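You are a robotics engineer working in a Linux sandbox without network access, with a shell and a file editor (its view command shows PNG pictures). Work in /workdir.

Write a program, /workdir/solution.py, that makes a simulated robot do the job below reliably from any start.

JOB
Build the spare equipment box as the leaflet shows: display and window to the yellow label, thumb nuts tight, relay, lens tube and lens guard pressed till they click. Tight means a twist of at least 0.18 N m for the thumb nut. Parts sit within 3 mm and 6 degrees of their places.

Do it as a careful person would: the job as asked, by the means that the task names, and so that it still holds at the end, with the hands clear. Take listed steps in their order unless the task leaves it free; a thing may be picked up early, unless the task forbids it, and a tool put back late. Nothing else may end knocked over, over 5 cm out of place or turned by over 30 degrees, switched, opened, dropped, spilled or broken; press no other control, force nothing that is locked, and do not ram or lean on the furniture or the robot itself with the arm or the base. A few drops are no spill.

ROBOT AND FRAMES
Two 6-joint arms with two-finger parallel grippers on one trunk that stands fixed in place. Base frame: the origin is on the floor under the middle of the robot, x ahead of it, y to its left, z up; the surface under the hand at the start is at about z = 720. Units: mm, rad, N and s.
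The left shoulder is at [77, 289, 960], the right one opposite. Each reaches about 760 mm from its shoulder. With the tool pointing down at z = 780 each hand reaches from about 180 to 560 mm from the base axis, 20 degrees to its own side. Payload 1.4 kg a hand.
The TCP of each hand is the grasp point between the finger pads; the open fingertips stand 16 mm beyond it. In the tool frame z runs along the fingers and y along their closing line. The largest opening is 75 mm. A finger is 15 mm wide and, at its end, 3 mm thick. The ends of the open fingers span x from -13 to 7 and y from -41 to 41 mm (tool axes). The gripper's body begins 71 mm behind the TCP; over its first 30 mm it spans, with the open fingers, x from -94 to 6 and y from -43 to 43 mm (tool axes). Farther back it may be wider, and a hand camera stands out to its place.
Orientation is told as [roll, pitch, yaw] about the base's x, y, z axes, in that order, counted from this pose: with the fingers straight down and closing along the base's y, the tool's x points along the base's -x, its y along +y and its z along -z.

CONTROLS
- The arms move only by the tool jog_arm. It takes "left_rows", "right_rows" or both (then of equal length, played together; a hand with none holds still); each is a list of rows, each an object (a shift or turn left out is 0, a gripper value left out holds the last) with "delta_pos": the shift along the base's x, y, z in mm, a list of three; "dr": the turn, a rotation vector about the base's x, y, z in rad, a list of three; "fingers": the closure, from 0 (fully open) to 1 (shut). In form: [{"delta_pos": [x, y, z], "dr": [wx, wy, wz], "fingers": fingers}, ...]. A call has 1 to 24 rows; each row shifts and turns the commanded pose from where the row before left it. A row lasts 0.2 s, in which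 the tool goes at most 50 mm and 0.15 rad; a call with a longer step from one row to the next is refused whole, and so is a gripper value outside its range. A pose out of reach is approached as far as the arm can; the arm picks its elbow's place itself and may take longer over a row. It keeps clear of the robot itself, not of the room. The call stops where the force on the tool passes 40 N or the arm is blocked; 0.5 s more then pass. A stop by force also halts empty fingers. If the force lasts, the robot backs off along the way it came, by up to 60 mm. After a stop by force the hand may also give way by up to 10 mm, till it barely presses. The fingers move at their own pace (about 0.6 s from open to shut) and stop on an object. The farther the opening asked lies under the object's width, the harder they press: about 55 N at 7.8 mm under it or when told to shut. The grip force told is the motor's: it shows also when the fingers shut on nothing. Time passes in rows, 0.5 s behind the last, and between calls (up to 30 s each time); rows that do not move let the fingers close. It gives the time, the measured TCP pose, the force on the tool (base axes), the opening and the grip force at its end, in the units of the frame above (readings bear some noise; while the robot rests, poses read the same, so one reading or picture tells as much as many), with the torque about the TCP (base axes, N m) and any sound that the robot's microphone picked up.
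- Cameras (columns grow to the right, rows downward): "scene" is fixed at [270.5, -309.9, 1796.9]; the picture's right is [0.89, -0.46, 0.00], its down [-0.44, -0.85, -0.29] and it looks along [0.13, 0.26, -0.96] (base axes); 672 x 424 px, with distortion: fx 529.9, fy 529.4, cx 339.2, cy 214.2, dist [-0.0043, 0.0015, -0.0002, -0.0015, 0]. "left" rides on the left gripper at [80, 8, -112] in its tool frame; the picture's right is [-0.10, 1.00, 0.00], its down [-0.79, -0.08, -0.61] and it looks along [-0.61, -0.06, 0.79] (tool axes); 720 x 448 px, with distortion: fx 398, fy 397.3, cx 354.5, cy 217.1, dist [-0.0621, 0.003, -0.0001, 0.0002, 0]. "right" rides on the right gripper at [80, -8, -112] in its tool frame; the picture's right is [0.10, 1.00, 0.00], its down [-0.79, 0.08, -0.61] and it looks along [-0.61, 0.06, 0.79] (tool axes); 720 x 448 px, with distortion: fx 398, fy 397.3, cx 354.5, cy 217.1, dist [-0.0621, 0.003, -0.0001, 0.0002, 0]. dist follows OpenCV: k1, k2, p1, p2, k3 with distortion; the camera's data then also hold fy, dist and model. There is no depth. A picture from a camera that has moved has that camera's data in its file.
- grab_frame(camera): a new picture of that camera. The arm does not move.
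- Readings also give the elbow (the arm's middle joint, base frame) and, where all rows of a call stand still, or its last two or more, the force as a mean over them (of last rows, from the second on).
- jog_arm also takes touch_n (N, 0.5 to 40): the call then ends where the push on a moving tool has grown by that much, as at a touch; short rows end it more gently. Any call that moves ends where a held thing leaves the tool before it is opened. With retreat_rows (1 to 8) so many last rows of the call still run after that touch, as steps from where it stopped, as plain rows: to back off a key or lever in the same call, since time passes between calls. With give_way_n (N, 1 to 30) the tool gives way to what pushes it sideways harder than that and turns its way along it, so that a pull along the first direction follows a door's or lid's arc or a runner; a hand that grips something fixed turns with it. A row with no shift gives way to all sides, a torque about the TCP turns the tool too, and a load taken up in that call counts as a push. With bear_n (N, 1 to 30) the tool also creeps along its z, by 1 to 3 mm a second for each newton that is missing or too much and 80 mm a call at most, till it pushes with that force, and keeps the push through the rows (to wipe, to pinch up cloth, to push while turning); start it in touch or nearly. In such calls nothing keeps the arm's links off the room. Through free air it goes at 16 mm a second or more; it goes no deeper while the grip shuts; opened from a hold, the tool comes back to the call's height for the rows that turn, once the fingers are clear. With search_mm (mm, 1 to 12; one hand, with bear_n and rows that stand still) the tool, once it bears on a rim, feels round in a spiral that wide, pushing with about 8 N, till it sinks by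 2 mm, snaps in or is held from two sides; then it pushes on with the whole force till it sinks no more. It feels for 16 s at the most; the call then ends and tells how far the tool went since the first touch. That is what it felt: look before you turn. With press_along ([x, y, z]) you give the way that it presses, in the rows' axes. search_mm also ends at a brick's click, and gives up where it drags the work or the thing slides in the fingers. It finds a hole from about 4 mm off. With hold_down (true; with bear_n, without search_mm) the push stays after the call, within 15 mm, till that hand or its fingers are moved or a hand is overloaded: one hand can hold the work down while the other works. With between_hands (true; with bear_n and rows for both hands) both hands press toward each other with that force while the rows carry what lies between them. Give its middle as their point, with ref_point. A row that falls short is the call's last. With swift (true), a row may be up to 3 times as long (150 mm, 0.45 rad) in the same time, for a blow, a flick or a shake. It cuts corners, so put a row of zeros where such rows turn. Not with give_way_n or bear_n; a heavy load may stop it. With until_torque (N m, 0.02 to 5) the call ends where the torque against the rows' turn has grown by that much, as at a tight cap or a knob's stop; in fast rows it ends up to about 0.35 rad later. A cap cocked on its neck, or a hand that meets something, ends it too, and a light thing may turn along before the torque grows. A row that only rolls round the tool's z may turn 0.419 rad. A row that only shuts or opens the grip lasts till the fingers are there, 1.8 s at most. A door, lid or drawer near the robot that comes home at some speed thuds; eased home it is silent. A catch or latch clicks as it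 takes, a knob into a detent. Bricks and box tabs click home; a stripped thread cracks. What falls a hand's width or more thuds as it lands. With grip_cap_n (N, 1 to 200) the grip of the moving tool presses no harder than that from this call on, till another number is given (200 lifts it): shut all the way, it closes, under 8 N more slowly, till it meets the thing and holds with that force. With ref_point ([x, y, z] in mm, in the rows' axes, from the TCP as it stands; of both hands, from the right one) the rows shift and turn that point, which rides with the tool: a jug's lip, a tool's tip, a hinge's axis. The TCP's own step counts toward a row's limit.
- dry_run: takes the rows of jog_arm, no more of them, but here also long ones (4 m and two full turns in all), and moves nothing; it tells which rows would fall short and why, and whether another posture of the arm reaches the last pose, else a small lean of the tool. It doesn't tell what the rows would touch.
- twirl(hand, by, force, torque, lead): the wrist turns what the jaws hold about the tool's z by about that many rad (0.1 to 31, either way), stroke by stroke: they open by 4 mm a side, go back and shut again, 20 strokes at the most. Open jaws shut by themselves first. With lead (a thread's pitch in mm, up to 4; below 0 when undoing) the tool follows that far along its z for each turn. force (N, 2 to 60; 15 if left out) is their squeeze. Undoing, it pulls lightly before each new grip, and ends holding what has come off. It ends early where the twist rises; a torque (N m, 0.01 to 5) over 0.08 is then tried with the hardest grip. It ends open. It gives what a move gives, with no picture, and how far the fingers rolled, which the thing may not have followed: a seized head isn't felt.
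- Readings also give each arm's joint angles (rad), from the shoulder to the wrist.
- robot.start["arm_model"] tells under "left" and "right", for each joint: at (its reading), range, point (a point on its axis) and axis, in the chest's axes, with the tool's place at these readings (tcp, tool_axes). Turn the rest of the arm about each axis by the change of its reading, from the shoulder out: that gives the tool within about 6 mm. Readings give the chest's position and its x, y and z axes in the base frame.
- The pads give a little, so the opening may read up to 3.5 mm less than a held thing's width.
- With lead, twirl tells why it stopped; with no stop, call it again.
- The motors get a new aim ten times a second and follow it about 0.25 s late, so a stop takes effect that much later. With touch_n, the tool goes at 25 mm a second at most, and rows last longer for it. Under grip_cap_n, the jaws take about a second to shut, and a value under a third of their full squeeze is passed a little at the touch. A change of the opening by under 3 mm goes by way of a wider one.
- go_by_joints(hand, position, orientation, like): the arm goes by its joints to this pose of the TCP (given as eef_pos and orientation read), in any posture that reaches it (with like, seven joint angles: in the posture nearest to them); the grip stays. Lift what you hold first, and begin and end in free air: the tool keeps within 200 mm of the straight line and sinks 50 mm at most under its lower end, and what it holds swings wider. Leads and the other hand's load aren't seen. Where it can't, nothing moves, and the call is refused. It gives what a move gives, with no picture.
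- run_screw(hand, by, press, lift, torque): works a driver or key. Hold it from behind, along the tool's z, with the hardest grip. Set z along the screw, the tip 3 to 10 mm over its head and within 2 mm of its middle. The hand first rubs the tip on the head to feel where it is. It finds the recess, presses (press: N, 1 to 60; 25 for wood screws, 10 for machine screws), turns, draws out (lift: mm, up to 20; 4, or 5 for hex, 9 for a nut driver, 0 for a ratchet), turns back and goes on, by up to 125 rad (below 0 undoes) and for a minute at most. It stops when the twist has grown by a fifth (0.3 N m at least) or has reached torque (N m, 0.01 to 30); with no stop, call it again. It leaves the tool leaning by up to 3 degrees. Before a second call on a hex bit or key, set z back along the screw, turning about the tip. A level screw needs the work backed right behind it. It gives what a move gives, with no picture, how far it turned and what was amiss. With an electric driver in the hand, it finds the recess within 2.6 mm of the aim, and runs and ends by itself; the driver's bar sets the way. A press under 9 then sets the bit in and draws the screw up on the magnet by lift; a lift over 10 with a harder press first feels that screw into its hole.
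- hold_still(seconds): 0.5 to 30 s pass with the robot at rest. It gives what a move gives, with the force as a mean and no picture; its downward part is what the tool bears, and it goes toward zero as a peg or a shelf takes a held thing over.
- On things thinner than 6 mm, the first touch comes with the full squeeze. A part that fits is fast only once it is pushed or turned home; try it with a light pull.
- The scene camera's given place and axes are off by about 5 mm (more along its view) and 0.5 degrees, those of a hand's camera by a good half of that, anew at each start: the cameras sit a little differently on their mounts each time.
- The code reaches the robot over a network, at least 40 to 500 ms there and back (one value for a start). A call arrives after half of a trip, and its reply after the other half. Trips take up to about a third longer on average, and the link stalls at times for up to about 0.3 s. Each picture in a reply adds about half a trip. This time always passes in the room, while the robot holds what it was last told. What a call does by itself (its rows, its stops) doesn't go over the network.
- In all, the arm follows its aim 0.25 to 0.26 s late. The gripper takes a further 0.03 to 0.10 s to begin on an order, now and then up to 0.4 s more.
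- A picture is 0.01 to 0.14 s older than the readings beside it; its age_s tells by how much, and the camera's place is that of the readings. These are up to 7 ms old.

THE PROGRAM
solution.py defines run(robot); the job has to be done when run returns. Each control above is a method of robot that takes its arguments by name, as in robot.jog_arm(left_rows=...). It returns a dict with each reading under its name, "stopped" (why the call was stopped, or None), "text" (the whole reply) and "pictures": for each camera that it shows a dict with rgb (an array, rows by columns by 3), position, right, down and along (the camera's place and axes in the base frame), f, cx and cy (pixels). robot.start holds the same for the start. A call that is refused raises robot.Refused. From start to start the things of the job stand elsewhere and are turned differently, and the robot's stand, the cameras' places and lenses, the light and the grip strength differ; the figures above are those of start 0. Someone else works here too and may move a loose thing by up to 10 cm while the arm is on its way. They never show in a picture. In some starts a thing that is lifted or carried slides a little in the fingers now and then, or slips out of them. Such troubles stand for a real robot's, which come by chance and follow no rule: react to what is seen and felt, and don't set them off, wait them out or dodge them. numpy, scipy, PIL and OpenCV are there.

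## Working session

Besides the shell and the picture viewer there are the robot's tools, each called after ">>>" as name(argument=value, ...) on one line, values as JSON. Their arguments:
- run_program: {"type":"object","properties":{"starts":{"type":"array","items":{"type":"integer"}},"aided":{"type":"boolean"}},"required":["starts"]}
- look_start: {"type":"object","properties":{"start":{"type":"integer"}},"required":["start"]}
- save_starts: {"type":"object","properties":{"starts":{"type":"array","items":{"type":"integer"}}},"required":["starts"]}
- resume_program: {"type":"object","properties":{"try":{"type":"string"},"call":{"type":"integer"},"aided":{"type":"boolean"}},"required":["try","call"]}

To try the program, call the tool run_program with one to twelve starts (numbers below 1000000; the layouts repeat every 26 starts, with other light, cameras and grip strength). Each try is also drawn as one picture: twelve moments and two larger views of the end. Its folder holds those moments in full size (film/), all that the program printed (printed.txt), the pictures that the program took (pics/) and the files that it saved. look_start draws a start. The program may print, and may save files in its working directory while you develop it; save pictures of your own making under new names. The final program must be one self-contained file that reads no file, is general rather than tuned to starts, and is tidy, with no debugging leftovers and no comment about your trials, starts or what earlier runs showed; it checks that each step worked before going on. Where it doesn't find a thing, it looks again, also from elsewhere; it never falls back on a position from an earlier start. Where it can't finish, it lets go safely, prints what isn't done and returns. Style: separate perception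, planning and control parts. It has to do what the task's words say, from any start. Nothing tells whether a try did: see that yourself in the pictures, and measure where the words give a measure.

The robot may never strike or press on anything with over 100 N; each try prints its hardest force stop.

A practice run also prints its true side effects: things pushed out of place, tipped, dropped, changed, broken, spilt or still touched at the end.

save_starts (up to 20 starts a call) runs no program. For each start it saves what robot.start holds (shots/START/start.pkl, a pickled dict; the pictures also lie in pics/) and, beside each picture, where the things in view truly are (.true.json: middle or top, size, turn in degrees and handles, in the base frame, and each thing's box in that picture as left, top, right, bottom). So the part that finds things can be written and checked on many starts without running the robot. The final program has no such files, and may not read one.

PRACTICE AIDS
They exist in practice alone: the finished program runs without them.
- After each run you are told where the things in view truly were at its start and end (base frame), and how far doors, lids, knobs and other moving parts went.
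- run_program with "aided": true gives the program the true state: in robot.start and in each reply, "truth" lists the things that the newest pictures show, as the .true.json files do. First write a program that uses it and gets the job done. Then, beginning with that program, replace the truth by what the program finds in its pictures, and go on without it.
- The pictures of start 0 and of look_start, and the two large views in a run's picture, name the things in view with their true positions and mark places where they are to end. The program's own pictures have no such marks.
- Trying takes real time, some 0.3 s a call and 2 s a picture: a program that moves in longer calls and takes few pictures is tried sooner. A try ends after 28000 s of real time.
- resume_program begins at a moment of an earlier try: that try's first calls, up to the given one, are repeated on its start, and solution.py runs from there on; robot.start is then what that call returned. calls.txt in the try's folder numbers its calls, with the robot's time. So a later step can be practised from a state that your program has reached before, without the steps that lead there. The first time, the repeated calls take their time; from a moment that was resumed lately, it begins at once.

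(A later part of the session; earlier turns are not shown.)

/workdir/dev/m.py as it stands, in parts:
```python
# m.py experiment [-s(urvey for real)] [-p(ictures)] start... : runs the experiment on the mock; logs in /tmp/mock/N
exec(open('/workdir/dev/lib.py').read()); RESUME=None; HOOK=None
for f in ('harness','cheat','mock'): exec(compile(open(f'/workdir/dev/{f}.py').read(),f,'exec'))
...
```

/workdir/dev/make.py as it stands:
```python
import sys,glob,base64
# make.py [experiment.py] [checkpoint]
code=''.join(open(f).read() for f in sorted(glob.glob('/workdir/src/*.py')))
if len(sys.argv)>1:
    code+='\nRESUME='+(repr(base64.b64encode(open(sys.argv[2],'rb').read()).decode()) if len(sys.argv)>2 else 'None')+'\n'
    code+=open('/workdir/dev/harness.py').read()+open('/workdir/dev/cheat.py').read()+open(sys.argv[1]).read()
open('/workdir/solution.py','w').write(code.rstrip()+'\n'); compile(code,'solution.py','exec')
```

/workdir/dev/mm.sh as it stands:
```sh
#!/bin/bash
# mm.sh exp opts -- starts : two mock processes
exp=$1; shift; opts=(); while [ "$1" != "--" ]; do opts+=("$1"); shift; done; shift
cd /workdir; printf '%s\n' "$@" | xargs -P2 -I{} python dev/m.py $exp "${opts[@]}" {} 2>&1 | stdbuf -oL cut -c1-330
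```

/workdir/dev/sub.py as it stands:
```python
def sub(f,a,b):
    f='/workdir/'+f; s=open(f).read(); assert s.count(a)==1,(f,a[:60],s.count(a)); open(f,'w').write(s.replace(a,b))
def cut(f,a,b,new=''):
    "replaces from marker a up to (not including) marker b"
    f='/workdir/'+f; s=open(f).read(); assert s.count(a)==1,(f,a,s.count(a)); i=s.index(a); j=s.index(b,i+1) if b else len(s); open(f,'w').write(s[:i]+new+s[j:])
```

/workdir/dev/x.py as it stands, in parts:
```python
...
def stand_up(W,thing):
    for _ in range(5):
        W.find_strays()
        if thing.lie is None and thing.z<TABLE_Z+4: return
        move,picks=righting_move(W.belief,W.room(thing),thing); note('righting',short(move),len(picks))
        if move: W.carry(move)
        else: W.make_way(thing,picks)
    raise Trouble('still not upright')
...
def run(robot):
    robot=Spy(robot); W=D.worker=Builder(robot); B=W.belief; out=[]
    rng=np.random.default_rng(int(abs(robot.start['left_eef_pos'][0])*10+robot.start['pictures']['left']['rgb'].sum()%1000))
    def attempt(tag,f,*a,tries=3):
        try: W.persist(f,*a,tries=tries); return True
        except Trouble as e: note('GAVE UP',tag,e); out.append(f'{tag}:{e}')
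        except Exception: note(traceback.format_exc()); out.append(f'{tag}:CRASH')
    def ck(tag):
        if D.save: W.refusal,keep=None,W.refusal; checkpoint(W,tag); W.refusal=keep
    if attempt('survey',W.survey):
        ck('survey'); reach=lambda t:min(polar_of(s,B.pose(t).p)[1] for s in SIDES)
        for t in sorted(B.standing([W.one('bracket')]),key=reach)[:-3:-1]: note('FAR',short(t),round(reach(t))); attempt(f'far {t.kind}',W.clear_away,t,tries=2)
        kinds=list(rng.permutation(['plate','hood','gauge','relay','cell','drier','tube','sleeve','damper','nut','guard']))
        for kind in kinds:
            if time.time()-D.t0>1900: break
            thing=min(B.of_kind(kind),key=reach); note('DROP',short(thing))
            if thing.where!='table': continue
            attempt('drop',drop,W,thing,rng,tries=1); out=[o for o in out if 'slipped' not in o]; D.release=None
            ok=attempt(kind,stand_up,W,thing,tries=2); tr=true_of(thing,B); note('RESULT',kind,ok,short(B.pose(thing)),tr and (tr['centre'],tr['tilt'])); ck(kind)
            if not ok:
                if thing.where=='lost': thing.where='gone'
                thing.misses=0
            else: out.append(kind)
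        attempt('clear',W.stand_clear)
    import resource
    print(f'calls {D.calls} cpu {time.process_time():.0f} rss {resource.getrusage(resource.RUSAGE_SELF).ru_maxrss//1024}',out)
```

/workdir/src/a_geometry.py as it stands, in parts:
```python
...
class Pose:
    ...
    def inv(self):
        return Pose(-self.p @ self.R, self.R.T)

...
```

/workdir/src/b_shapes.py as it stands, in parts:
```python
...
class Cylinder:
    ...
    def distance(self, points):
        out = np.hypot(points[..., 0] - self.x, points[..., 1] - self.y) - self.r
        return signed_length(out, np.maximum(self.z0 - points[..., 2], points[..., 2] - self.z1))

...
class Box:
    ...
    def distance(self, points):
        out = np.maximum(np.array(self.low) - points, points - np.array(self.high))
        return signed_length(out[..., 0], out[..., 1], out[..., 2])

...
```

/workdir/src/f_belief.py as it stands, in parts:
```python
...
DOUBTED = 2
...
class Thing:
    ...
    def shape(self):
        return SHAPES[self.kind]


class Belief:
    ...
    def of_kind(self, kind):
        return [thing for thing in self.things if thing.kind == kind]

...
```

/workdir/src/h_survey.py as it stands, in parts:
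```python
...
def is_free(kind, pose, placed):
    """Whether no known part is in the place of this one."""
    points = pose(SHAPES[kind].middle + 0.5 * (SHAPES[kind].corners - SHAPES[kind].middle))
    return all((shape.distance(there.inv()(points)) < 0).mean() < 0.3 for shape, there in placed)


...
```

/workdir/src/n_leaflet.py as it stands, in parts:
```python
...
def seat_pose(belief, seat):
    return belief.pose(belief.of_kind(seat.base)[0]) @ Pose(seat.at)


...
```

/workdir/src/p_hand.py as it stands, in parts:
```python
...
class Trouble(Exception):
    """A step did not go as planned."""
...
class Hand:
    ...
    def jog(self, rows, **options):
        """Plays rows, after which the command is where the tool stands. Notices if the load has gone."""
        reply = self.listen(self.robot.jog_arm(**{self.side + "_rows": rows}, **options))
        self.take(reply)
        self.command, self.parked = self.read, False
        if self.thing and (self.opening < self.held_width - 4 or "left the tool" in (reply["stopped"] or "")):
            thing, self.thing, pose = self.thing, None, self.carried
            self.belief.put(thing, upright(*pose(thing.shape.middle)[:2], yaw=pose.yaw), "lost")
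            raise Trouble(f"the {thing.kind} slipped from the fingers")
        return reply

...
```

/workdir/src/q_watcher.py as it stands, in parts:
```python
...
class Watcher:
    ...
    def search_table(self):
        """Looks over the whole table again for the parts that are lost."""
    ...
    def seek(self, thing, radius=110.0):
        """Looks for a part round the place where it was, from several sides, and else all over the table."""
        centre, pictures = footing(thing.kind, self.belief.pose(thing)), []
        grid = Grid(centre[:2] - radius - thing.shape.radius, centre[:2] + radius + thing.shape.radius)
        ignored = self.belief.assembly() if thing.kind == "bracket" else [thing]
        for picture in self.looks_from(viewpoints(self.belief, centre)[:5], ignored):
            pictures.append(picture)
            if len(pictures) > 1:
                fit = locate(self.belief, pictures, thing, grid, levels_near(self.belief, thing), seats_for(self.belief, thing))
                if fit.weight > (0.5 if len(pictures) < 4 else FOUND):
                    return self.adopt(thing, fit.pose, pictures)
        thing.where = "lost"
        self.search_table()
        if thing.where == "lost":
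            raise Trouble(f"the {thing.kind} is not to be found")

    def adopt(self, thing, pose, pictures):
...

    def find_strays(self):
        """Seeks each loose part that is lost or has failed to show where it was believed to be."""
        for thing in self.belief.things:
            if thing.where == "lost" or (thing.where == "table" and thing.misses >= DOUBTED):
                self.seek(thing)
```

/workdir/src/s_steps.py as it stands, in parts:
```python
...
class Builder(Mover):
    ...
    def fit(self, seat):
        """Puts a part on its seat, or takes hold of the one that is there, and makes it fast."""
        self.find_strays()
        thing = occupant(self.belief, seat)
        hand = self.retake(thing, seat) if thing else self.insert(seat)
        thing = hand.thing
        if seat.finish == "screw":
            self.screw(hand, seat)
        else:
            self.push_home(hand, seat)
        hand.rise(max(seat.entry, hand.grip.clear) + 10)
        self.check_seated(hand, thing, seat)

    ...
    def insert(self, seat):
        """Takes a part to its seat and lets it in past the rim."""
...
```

```bash
cd /workdir; tail -5 /tmp/mock/33/log.txt | cut -c1-250;  grep -E "LOCATE|RESULT|GAVE|FAR|EVENT" /tmp/mock/29/log.txt | cut -c1-200; grep -E "LOCATE|RESULT|GAVE|FAR|EVENT" /tmp/mock/33/log.txt | cut -c1-200
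```

```text
[619 1068s]     ~ jog_a r 11 [  90.1 -228.9  -46.3]  at [530.5, -521.4, 907.1] F [0, 0, 0] M [0, 0, 0] op 0.0  
[620 1068s]     look hood#15:0.94/210[ 0.  -0.1] | low:  tool [ 532.8 -517.4  899.8]
[620 1068s]   park left
[621 1070s]     ~ jog_a r 8 [-145.7   24.5   46.8]  at [384.7, -497.1, 953.5] F [0, 0, 0] M [0, 0, 0] op 0.0  
[622 1070s]     look relay#7:0.98/10[ 0. -0.] nut#17:0.96/48[-0.  -0.1] gauge#6:0.77/7[ 0. -0.] hood#15:0.89/194[ 0.  -0.1] | low:  tool [ 387.8 -492.6  949.5]
[2 7s] FAR tube#10 703
[19 33s] FAR plate#5 639
[45 63s] EVENT DROP cell 89
[46 65s] GAVE UP drop the cell slipped from the fingers
[52 79s]  LOCATE cell#8 2 w0.61 (array([365.7,  44.7, 736.4]), 'lean0') true ([365.7, 44.7, 736.4], [np.float64(720.0), np.float64(752.7)], 0) 1.0s
[52 79s] RESULT cell True P([365.8  44.8 720. ] y0) ([365.7, 44.7, 736.4], 0)
[63 96s] EVENT DROP damper 85
[64 98s] GAVE UP drop the damper slipped from the fingers
[68 103s]  LOCATE damper#1 2 w0.70 (array([422. , 237.5, 727.4]), 'lean0') true ([421.9, 237.4, 727.4], [np.float64(720.0), np.float64(734.7)], 0) 2.6s
[68 103s] RESULT damper True P([421.9 237.4 720. ] y0) ([421.9, 237.4, 727.4], 0)
[79 120s] EVENT DROP hood 127
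[80 123s] GAVE UP drop the hood slipped from the fingers
[86 139s]  LOCATE hood#15 2 w0.82 (array([ 650. , -166.1,  753.5]), 'lean0') true ([649.9, -166.1, 753.5], [np.float64(720.0), np.float64(786.9)], 0) 13.0s
[86 139s] RESULT hood True P([ 649.9 -166.   720. ] y-89) ([649.9, -166.1, 753.5], 0)
[95 147s] EVENT DROP drier 104
[96 149s] GAVE UP drop the drier slipped from the fingers
[102 164s]  LOCATE drier#9 2 w0.53 (array([581.4,  47.9, 736.4]), 'lean0') true ([581.5, 47.9, 736.4], [np.float64(720.0), np.float64(752.8)], 0) 2.0s
[102 164s] RESULT drier True P([581.6  48.  720. ] y-0) ([581.5, 47.9, 736.4], 0)
[111 173s] EVENT DROP relay 117
[112 176s] GAVE UP drop the relay slipped from the fingers
[116 183s]  LOCATE relay#7 2 w0.70 (array([ 525.6, -206.3,  735. ]), 'lean0') true ([525.6, -206.3, 735.1], [np.float64(720.0), np.float64(750.1)], 0) 4.8s
[116 183s] RESULT relay True P([ 525.6 -206.3  720. ] y164) ([525.6, -206.3, 735.1], 0)
[125 191s] EVENT DROP guard 67
[126 193s] GAVE UP drop the guard slipped from the fingers
[130 199s]  LOCATE guard#20 2 w0.75 (array([ 471.1, -107. ,  726.6]), 'lean0') true ([471.0, -107.0, 726.6], [np.float64(720.0), np.float64(733.2)], 0) 3.4s
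[130 199s] RESULT guard True P([ 471.1 -107.1  720. ] y-0) ([471.0, -107.0, 726.6], 0)
[139 209s] EVENT DROP nut 83
[140 211s] GAVE UP drop the nut slipped from the fingers
[144 216s]  LOCATE nut#18 2 w0.74 (array([ 308.5, -235.9,  727. ]), 'lean0') true ([308.5, -235.8, 727.0], [np.float64(720.0), np.float64(733.9)], 0) 3.6s
[144 216s] RESULT nut True P([ 308.5 -235.8  720. ] y0) ([308.5, -235.8, 727.0], 0)
[154 232s] EVENT DROP tube 82
[155 234s] GAVE UP drop the tube slipped from the fingers
[159 240s]  LOCATE tube#10 2 w0.76 (array([482.1, 160.4, 731.9]), 'lean0') true ([482.1, 160.3, 731.9], [np.float64(720.0), np.float64(743.8)], 0) 0.8s
[159 240s] RESULT tube True P([482.  160.3 720. ] y-0) ([482.1, 160.3, 731.9], 0)
[168 249s] EVENT DROP sleeve 54
[169 250s] GAVE UP drop the sleeve slipped from the fingers
[175 264s]  LOCATE sleeve#11 2 w0.60 (array([358.9, 146.1, 742.8]), 'lean0') true ([358.8, 146.1, 742.8], [np.float64(720.0), np.float64(765.6)], 0) 1.3s
[175 264s] RESULT sleeve True P([358.9 146.1 720. ] y-0) ([358.8, 146.1, 742.8], 0)
[184 272s] EVENT DROP plate 82
[185 274s] GAVE UP drop the plate slipped from the fingers
[191 287s]  LOCATE plate#5 2 w0.83 (array([ 325.7, -103. ,  727.3]), 'lean0') true ([325.7, -102.9, 727.3], [np.float64(720.0), np.float64(734.6)], 0) 9.4s
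[191 287s] RESULT plate True P([ 325.7 -103.   720. ] y-147) ([325.7, -102.9, 727.3], 0)
[202 306s] EVENT DROP gauge 57
[203 307s] GAVE UP drop the gauge slipped from the fingers
[207 313s]  LOCATE gauge#6 2 w0.73 (array([ 549.5, -169.9,  740.8]), 'lean0') true ([549.6, -169.8, 740.8], [np.float64(720.0), np.float64(761.5)], 0) 16.8s
[211 319s] RESULT gauge True P([ 549.6 -169.8  720. ] y-16) ([549.6, -169.8, 740.8], 0)
[2 6s] FAR guard#20 704
[19 30s] FAR drier#9 685
[19 30s] GAVE UP far drier the drier is out of reach
[28 40s] EVENT DROP sleeve 67
[29 42s] GAVE UP drop the sleeve slipped from the fingers
[35 55s]  LOCATE sleeve#12 2 w0.61 (array([395.5,  64.5, 742.8]), 'lean0') true ([395.5, 64.5, 742.8], [np.float64(720.0), np.float64(765.6)], 0) 1.6s
[35 55s] RESULT sleeve True P([395.5  64.5 720. ] y-0) ([395.5, 64.5, 742.8], 0)
[44 65s] EVENT DROP tube 64
[45 67s] GAVE UP drop the tube slipped from the fingers
[49 73s]  LOCATE tube#10 2 w0.75 (array([ 634.4, -218.5,  731.9]), 'lean0') true ([634.4, -218.5, 731.9], [np.float64(720.0), np.float64(743.8)], 0) 1.0s
[49 73s] RESULT tube True P([ 634.4 -218.5  720. ] y-0) ([634.4, -218.5, 731.9], 0)
[58 81s] EVENT DROP gauge 101
[59 83s] GAVE UP drop the gauge slipped from the fingers
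[63 89s]  LOCATE gauge#6 2 w0.77 (array([ 560.4, -217.2,  740.8]), 'lean0') true ([560.4, -217.2, 740.8], [np.float64(720.0), np.float64(761.5)], 0) 16.9s
[69 101s]  LOCATE nut#16 2 w0.43 (array([ 443.2, -187.9,  734.9]), 'lean180') true ([442.8, -186.4, 727.0], [np.float64(720.0), np.float64(733.9)], 0) 5.6s
[71 106s]  LOCATE nut#16 3 w0.42 (array([ 443.3, -188.4,  734.9]), 'lean180') true ([442.8, -186.4, 727.0], [np.float64(720.0), np.float64(733.9)], 0) 7.4s
[75 120s]  LOCATE nut#16 4 w0.24 (array([ 572.1, -232.6,  740.4]), 'lean90') true ([573.4, -222.5, 727.0], [np.float64(720.0), np.float64(733.9)], 0) 9.2s
[137 220s]   LOCATE nut#16 30 w0.24 (array([492.7, 180.3, 734.9]), 'lean180') true ([442.8, -186.4, 727.0], [np.float64(720.0), np.float64(733.9)], 0) 24.7s
[141 227s]  LOCATE nut#16 2 w0.42 (array([ 443.2, -187.9,  734.9]), 'lean180') true ([442.8, -186.4, 727.0], [np.float64(720.0), np.float64(733.9)], 0) 4.9s
[143 232s]  LOCATE nut#16 3 w0.41 (array([ 443.4, -188.4,  734.9]), 'lean180') true ([442.8, -186.4, 727.0], [np.float64(720.0), np.float64(733.9)], 0) 8.1s
[147 246s]  LOCATE nut#16 4 w0.24 (array([ 572.2, -232.5,  740.4]), 'lean90') true ([573.4, -222.5, 727.0], [np.float64(720.0), np.float64(733.9)], 0) 9.2s
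[209 346s]   LOCATE nut#16 30 w0.21 (array([494.1, 185.6, 735. ]), 'lean0') true ([442.8, -186.4, 727.0], [np.float64(720.0), np.float64(733.9)], 0) 23.9s
[209 346s] GAVE UP gauge the nut is not to be found
[209 346s] RESULT gauge None P([ 560.4 -217.2  720. ] y-134) ([560.4, -217.2, 740.8], 0)
[218 358s] EVENT DROP cell 76
[219 360s] GAVE UP drop the cell slipped from the fingers
[223 367s]  LOCATE cell#8 2 w0.54 (array([ 529.6, -142.2,  736.4]), 'lean0') true ([529.6, -142.2, 736.4], [np.float64(720.0), np.float64(752.7)], 0) 2.6s
[227 374s]  LOCATE nut#16 2 w0.43 (array([ 443.2, -187.9,  734.9]), 'lean180') true ([442.8, -186.4, 727.0], [np.float64(720.0), np.float64(733.9)], 0) 6.0s
[229 380s]  LOCATE nut#16 3 w0.43 (array([ 443.2, -187.9,  734.9]), 'lean180') true ([442.8, -186.4, 727.0], [np.float64(720.0), np.float64(733.9)], 0) 8.5s
[233 393s]  LOCATE nut#16 4 w0.28 (array([ 572.7, -232. ,  740.4]), 'lean90') true ([573.4, -222.5, 727.0], [np.float64(720.0), np.float64(733.9)], 0) 11.0s
[295 494s]   LOCATE nut#16 30 w0.28 (array([ 488.5, -344.8,  740.4]), 'lean90') true ([497.3, -350.9, 727.0], [np.float64(720.0), np.float64(733.9)], 0) 25.7s
[299 501s]  LOCATE nut#16 2 w0.42 (array([ 443.4, -188.5,  734.9]), 'lean180') true ([442.8, -186.4, 727.0], [np.float64(720.0), np.float64(733.9)], 0) 5.6s
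[301 506s]  LOCATE nut#16 3 w0.42 (array([ 443.4, -188.5,  734.9]), 'lean180') true ([442.8, -186.4, 727.0], [np.float64(720.0), np.float64(733.9)], 0) 7.4s
[305 520s]  LOCATE nut#16 4 w0.24 (array([ 572.2, -232.7,  740.4]), 'lean90') true ([573.4, -222.5, 727.0], [np.float64(720.0), np.float64(733.9)], 0) 9.1s
[367 621s]   LOCATE nut#16 30 w0.26 (array([493.5, 182. , 734.9]), 'lean180') true ([442.8, -186.4, 727.0], [np.float64(720.0), np.float64(733.9)], 0) 26.2s
[367 621s] GAVE UP cell the nut is not to be found
[367 621s] RESULT cell None P([ 529.7 -142.2  720. ] y0) ([529.6, -142.2, 736.4], 0)
[378 636s] EVENT DROP plate 128
[379 640s] GAVE UP drop the plate slipped from the fingers
[389 668s]  LOCATE plate#5 2 w0.10 (array([625.8,   4. , 746.6]), 'lean0') true ([643.0, 3.8, 727.3], [np.float64(720.0), np.float64(734.6)], 0) 8.0s
[394 682s]  LOCATE plate#5 3 w0.09 (array([679.1,  75.1, 727.3]), 'lean0') true ([643.0, 3.8, 727.3], [np.float64(720.0), np.float64(734.6)], 0) 10.8s
[396 687s]  LOCATE plate#5 4 w0.09 (array([679.1,  75.1, 727.3]), 'lean0') true ([643.0, 3.8, 727.3], [np.float64(720.0), np.float64(734.6)], 0) 15.2s
[459 790s]   LOCATE plate#5 30 w0.09 (array([679.1,  75.1, 727.3]), 'lean0') true ([643.0, 3.8, 727.3], [np.float64(720.0), np.float64(734.6)], 0) 23.0s
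[459 790s]   LOCATE nut#16 30 w0.21 (array([ 473. , -240.9,  740.4]), 'lean90') true ([483.0, -237.4, 727.0], [np.float64(720.0), np.float64(733.9)], 0) 23.4s
[466 808s]  LOCATE plate#5 2 w0.10 (array([625.9,   4.1, 746.6]), 'lean0') true ([643.0, 3.8, 727.3], [np.float64(720.0), np.float64(734.6)], 0) 8.3s
[471 822s]  LOCATE plate#5 3 w0.10 (array([679.1,  75.1, 727.3]), 'lean0') true ([643.0, 3.8, 727.3], [np.float64(720.0), np.float64(734.6)], 0) 11.5s
[473 827s]  LOCATE plate#5 4 w0.09 (array([679.1,  75. , 727.3]), 'lean0') true ([643.0, 3.8, 727.3], [np.float64(720.0), np.float64(734.6)], 0) 16.4s
[536 928s]   LOCATE plate#5 30 w0.09 (array([679.1,  75. , 727.3]), 'lean0') true ([643.0, 3.8, 727.3], [np.float64(720.0), np.float64(734.6)], 0) 23.7s
[536 928s]   LOCATE nut#16 30 w0.19 (array([ 495. , -340.2,  736.4]), 'lean90') true ([497.3, -350.9, 727.0], [np.float64(720.0), np.float64(733.9)], 0) 23.4s
[536 928s] GAVE UP plate the plate is not to be found
[536 928s] RESULT plate None P([612.1 -44.  720. ] y148) ([643.0, 3.8, 727.3], 0)
[545 937s] EVENT DROP relay 78
[546 939s] GAVE UP drop the relay slipped from the fingers
[550 945s]  LOCATE relay#7 2 w0.73 (array([ 445.4, -409.2,  735. ]), 'lean0') true ([445.4, -409.2, 735.1], [np.float64(720.0), np.float64(750.1)], 0) 4.0s
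[554 951s]  LOCATE nut#16 2 w0.42 (array([ 443.3, -188.5,  734.9]), 'lean180') true ([442.8, -186.4, 727.0], [np.float64(720.0), np.float64(733.9)], 0) 5.5s
[556 956s]  LOCATE nut#16 3 w0.42 (array([ 443.3, -188.5,  734.9]), 'lean180') true ([442.8, -186.4, 727.0], [np.float64(720.0), np.float64(733.9)], 0) 7.5s
[560 970s]  LOCATE nut#16 4 w0.25 (array([ 572.3, -232.5,  740.4]), 'lean90') true ([573.4, -222.5, 727.0], [np.float64(720.0), np.float64(733.9)], 0) 9.8s
```

```bash
cd /workdir; kill -- -$(cat /tmp/bash_jobs.1000/5db99a6cbff1/pid); grep -n "nut#16" /tmp/mock/33/log.txt | head -14 | cut -c1-260; grep -n "plate#5" /tmp/mock/33/log.txt | sed -n '/^[0-9]*:\[3[67]/p' | tail -8 | cut -c1-200
```

```text
71:[39 61s]    look tube#10:0.96/97[-0.1 -0. ] nut#16:0.97/13[-0.1 -0. ] gauge#6:0.94/76[-0.1 -0. ] drier#9:0.84/7[-0. -0.] | low:  tool [ 630.3 -219.4  764.9]
73:[41 63s]    look tube#10:0.95/104[-0.1 -0. ] nut#16:0.93/67[-0.1 -0. ] gauge#6:0.94/94[-0.1 -0. ] bracket#0:0.88/118[-0.  0.] | low:  tool [ 630.6 -220.   744.9]
75:[43 64s]    look tube#10:0.97/61[-0.1  0. ] nut#16:0.93/67[-0.1 -0. ] gauge#6:0.94/94[-0.1 -0. ] drier#9:0.88/13[-0. -0.] | low:  tool [ 630.6 -220.   744.9]
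83:[47 69s]    look nut#16:0.94/59[-0.1 -0. ] cell#8:0.78/56[ 0. -0.] gauge#6:0.90/138[-0.1 -0. ] sleeve#14:0.78/65[0. 0.] | low:  tool [ 526.9 -202.7  893.5]
86:[49 73s]    look gauge#6:0.82/72[-0.1 -0. ] nut#16:0.96/59[-0.1 -0. ] nut#19:0.95/57[-0. -0.] cell#8:0.77/51[0. 0.] | low:  tool [ 561.3 -280.9  886.8]
95:[51 75s]    look gauge#6:0.90/146[-0.1 -0. ] nut#16:0.94/57[-0. -0.] tube#10:0.95/58[ 0.1 -0.1] nut#19:0.96/63[-0.  -0.1] | low:  tool [ 573.5 -298.   812.8]
97:[53 77s]    look gauge#6:0.88/187[-0.1 -0. ] nut#16:0.94/28[-0. -0.] tube#10:0.94/62[ 0.1 -0.1] nut#19:0.95/73[-0. -0.] | low:  tool [ 573.9 -298.   782.3]
99:[55 78s]    look gauge#6:0.88/205[-0.1 -0. ] nut#16:0.96/7[-0. -0.] tube#10:0.95/67[ 0.1 -0.1] nut#19:0.95/77[-0. -0.] | low:  tool [ 573.  -298.7  754.6]
101:[57 80s]    look gauge#6:0.86/170[-0. -0.] nut#16:0.92/34[-0. -0.] tube#10:0.95/41[ 0.  -0.1] nut#19:0.95/77[-0. -0.] | low:  tool [ 573.  -298.7  754.6]
109:[61 86s]    look nut#18:0.97/10[-0.  0.] cell#8:0.72/52[-0.  0.] nut#19:0.94/54[-0. -0.] sleeve#14:0.79/62[0. 0.] | low: nut#16:0.06/51 tool [ 473.1 -160.9  905. ]
112:[63 89s]    look nut#19:0.88/15[-0. -0.] nut#18:0.94/57[-0. -0.] nut#16:0.19/57[-0. -0.] cell#8:0.80/38[-0.  0.] | low:  tool [ 506.5 -206.7  904.7]
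119:[65 94s] seek nut#16
126:[69 101s]  LOCATE nut#16 2 w0.43 (array([ 443.2, -187.9,  734.9]), 'lean180') true ([442.8, -186.4, 727.0], [np.float64(720.0), np.float64(733.9)], 0) 5.6s
130:[71 106s]  LOCATE nut#16 3 w0.42 (array([ 443.3, -188.4,  734.9]), 'lean180') true ([442.8, -186.4, 727.0], [np.float64(720.0), np.float64(733.9)], 0) 7.4s
600:[367 621s] DROP plate#5
601:[367 621s] pick plate#5 G(left w46.7 t46 h351 o67 c2.5 at[714. 225. 743.] )
606:[371 630s]    look plate#5:0.90/418[0.  0.1] | low:  tool [713.9 225.5 785.2]
608:[373 632s]    look plate#5:0.92/466[0.  0.1] | low:  tool [715.  225.3 754.7]
610:[375 633s]    look plate#5:0.88/443[0.  0.1] | low:  tool [713.8 224.7 743.1]
612:[377 635s]    look plate#5:0.89/456[-0.  0.] | low:  tool [713.8 224.8 743.1]
617:[379 640s] seek plate#5
```

```bash
cd /workdir && cat > /tmp/e8.py <<'EOF'
import sys; sys.path.insert(0,'/workdir/dev')
from sub import *
sub('src/h_survey.py','(shape.distance(there.inv()(points)) < 0).mean() < 0.3','(shape.distance(there.inv()(points)) < 2).mean() < 0.2')
sub('src/q_watcher.py','''        thing.where = "lost"
        self.search_table()
        if thing.where == "lost":
            raise Trouble(f"the {thing.kind} is not to be found")
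''','''        thing.where, thing.misses = "lost", 0
        self.search_table()
''')
cut('src/q_watcher.py','    def find_strays(self):',None,'''    def find_strays(self):
        """Seeks each loose part that has fallen or has failed to show where it was believed to be."""
        for thing in self.belief.things:
            if thing.where in ("lost", "table") and thing.misses >= DOUBTED:
                self.seek(thing)
        self.need("bracket")

    def need(self, kind):
        """Makes sure that a loose part of this kind is known."""
        for thing in sorted(self.belief.of_kind(kind), key=lambda thing: thing.where != "table"):
            if thing.where == "lost":
                self.seek(thing)
            if thing.where == "table":
                return
        raise Trouble(f"the {kind} is not to be found")


''')
sub('src/p_hand.py','''yaw=pose.yaw), "lost")
''','''yaw=pose.yaw), "lost")
            thing.misses = DOUBTED
''')
sub('src/s_steps.py','''            self.find_strays()
            pose = seat_pose(self.belief, seat)
''','''            self.find_strays()
            self.need(seat.kind)
            pose = seat_pose(self.belief, seat)
''')
sub('dev/x.py',"        W.find_strays()\n        if thing.lie","        W.find_strays()\n        if thing.where=='lost': raise Trouble('lost')\n        if thing.lie")
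sub('dev/x.py',"else: out.append(kind)","else: out.append(str(kind))")
EOF
python /tmp/e8.py; free -m; timeout 400 dev/mm.sh dev/g.py -- 28 & sleep 100; tail -3 /tmp/mock/28/log.txt | cut -c1-200; grep -E "EVENT|TROUBLE" /tmp/mock/28/log.txt | head -20; pkill -f dev/m.py; python dev/make.py dev/x.py
```

```text
               total        used        free      shared  buff/cache   available
Mem:            3987         368        3491          13         357        3618
Swap:              0           0           0
[200 332s]   park right
[201 337s]     ~ jog_a l 21 [-7.5 98.5 -4.2]  at [275.6, 325.3, 903.8] F [0, 0, 0] M [0, 0, 0] op 0.0  
[202 338s]     look damper#2:0.90/49[-0.  0.] tube#10:0.96/46[-0.   0.1] sleeve#12:0.77/57[0.1 0. ] guard#20:0.96/16[-0.1  0.1] | low:  tool [279.3 328.4 905.5]
[81 111s]    EVENT SLIP sleeve True
[82 111s]    TROUBLE the sleeve slipped from the fingers
[156 268s]  EVENT SLIP damper True
[157 269s]  TROUBLE the damper slipped from the fingers
[195 326s]  EVENT SLIP damper True
[196 327s]  TROUBLE the damper slipped from the fingers
```

```bash
cd /workdir; ls; wc -l src/*.py solution.py; free -m; cat dev/x.py
```

```text
dev
pics
runs
shots
solution.py
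src
start0
view
   193 src/a_geometry.py
   148 src/b_shapes.py
    94 src/c_parts.py
    66 src/d_view.py
   203 src/e_fit.py
   250 src/f_belief.py
   257 src/g_detect.py
   199 src/h_survey.py
   198 src/k_room.py
   304 src/l_grips.py
   117 src/m_drag.py
    79 src/n_leaflet.py
   169 src/p_hand.py
   162 src/q_watcher.py
   125 src/r_builder.py
   220 src/s_steps.py
  2968 solution.py
  5752 total
               total        used        free      shared  buff/cache   available
Mem:            3987         368        3454          13         395        3618
Swap:              0           0           0
# drop-recovery experiment: far picks, then each kind is released in mid-carry and stood up again
trace_all(); trace(Mover,'carry','make_way')
_locate=locate
def locate(belief,pictures,thing,*a):
    t0=time.process_time(); fit=_locate(belief,pictures,thing,*a)
    c=[t for t in D.truth if NAMES.get(t['name'])==thing.kind]; m=fit.pose(thing.shape.middle) if fit.pose else belief.pose(thing).p
    tr=min(c,key=lambda t:norm(np.array(t['centre'][:2])-m[:2])) if c else None
    note('LOCATE',short(thing),len(pictures),f'w{fit.weight:.2f}',fit.pose and (m,f'lean{np.degrees(fit.pose.lean):.0f}'),'true',tr and (tr['centre'],tr['foot_top_z'],tr['tilt']),f'{time.process_time()-t0:.1f}s')
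    return fit
def stand_up(W,thing):
    for _ in range(5):
        W.find_strays()
        if thing.where=='lost': raise Trouble('lost')
        if thing.lie is None and thing.z<TABLE_Z+4: return
        move,picks=righting_move(W.belief,W.room(thing),thing); note('righting',short(move),len(picks))
        if move: W.carry(move)
        else: W.make_way(thing,picks)
    raise Trouble('still not upright')
def drop(W,thing,rng):
    B=W.belief; picks=[g for g in picks_for(B,W.room(thing),thing) if not g.blockers]
    if not picks: return note('no free pick')
    hand=W.pick(thing,picks[0]); start=hand.tool; aim=B.pose(W.one('bracket')).p+(*rng.normal(size=2)*40,0)
    if norm((aim-start.p)[:2])<60: aim=aim-(80,0,0)
    for share in (1,0.8,0.6,0.4,0.2,0):
        p=start.p+share*(aim-start.p)*(1,1,0); turn=polar_of(hand.side,p)[0]-polar_of(hand.side,start.p)[0]
        goal=lifted(B,hand.side,Pose(p,rot_z(turn)@start.R),TABLE_Z+165)
        ends=goal and W.route(hand,goal)
        if ends: break
    a=hand.line(hand.command,ends[0],CARRY); b=hand.swing(a[-1],ends[1],CARRY)
    D.release=(len(a)+int(rng.uniform(0.1,1.0)*len(b))+1,hand.opening+14); hand.travel(ends,goal)
def run(robot):
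    robot=Spy(robot); W=D.worker=Builder(robot); B=W.belief; out=[]
    rng=np.random.default_rng(int(abs(robot.start['left_eef_pos'][0])*10+robot.start['pictures']['left']['rgb'].sum()%1000))
    def attempt(tag,f,*a,tries=3):
        try: W.persist(f,*a,tries=tries); return True
        except Trouble as e: note('GAVE UP',tag,e); out.append(f'{tag}:{e}')
        except Exception: note(traceback.format_exc()); out.append(f'{tag}:CRASH')
    def ck(tag):
        if D.save: W.refusal,keep=None,W.refusal; checkpoint(W,tag); W.refusal=keep
    if attempt('survey',W.survey):
        ck('survey'); reach=lambda t:min(polar_of(s,B.pose(t).p)[1] for s in SIDES)
        for t in sorted(B.standing([W.one('bracket')]),key=reach)[:-3:-1]: note('FAR',short(t),round(reach(t))); attempt(f'far {t.kind}',W.clear_away,t,tries=2)
        kinds=list(rng.permutation(['plate','hood','gauge','relay','cell','drier','tube','sleeve','damper','nut','guard']))
        for kind in kinds:
            if time.time()-D.t0>1900: break
            thing=min(B.of_kind(kind),key=reach); note('DROP',short(thing))
            if thing.where!='table': continue
            attempt('drop',drop,W,thing,rng,tries=1); out=[o for o in out if 'slipped' not in o]; D.release=None
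            ok=attempt(kind,stand_up,W,thing,tries=2); tr=true_of(thing,B); note('RESULT',kind,ok,short(B.pose(thing)),tr and (tr['centre'],tr['tilt'])); ck(kind)
            if not ok:
                if thing.where=='lost': thing.where='gone'
                thing.misses=0
            else: out.append(str(kind))
        attempt('clear',W.stand_clear)
    import resource
    print(f'calls {D.calls} cpu {time.process_time():.0f} rss {resource.getrusage(resource.RUSAGE_SELF).ru_maxrss//1024}',out)
```

```bash
cd /workdir; python dev/make.py dev/x.py; python -c "import ast;ast.parse(open('solution.py').read())"; cp -r src /tmp/src_bak4
```

```text
(no output)
```

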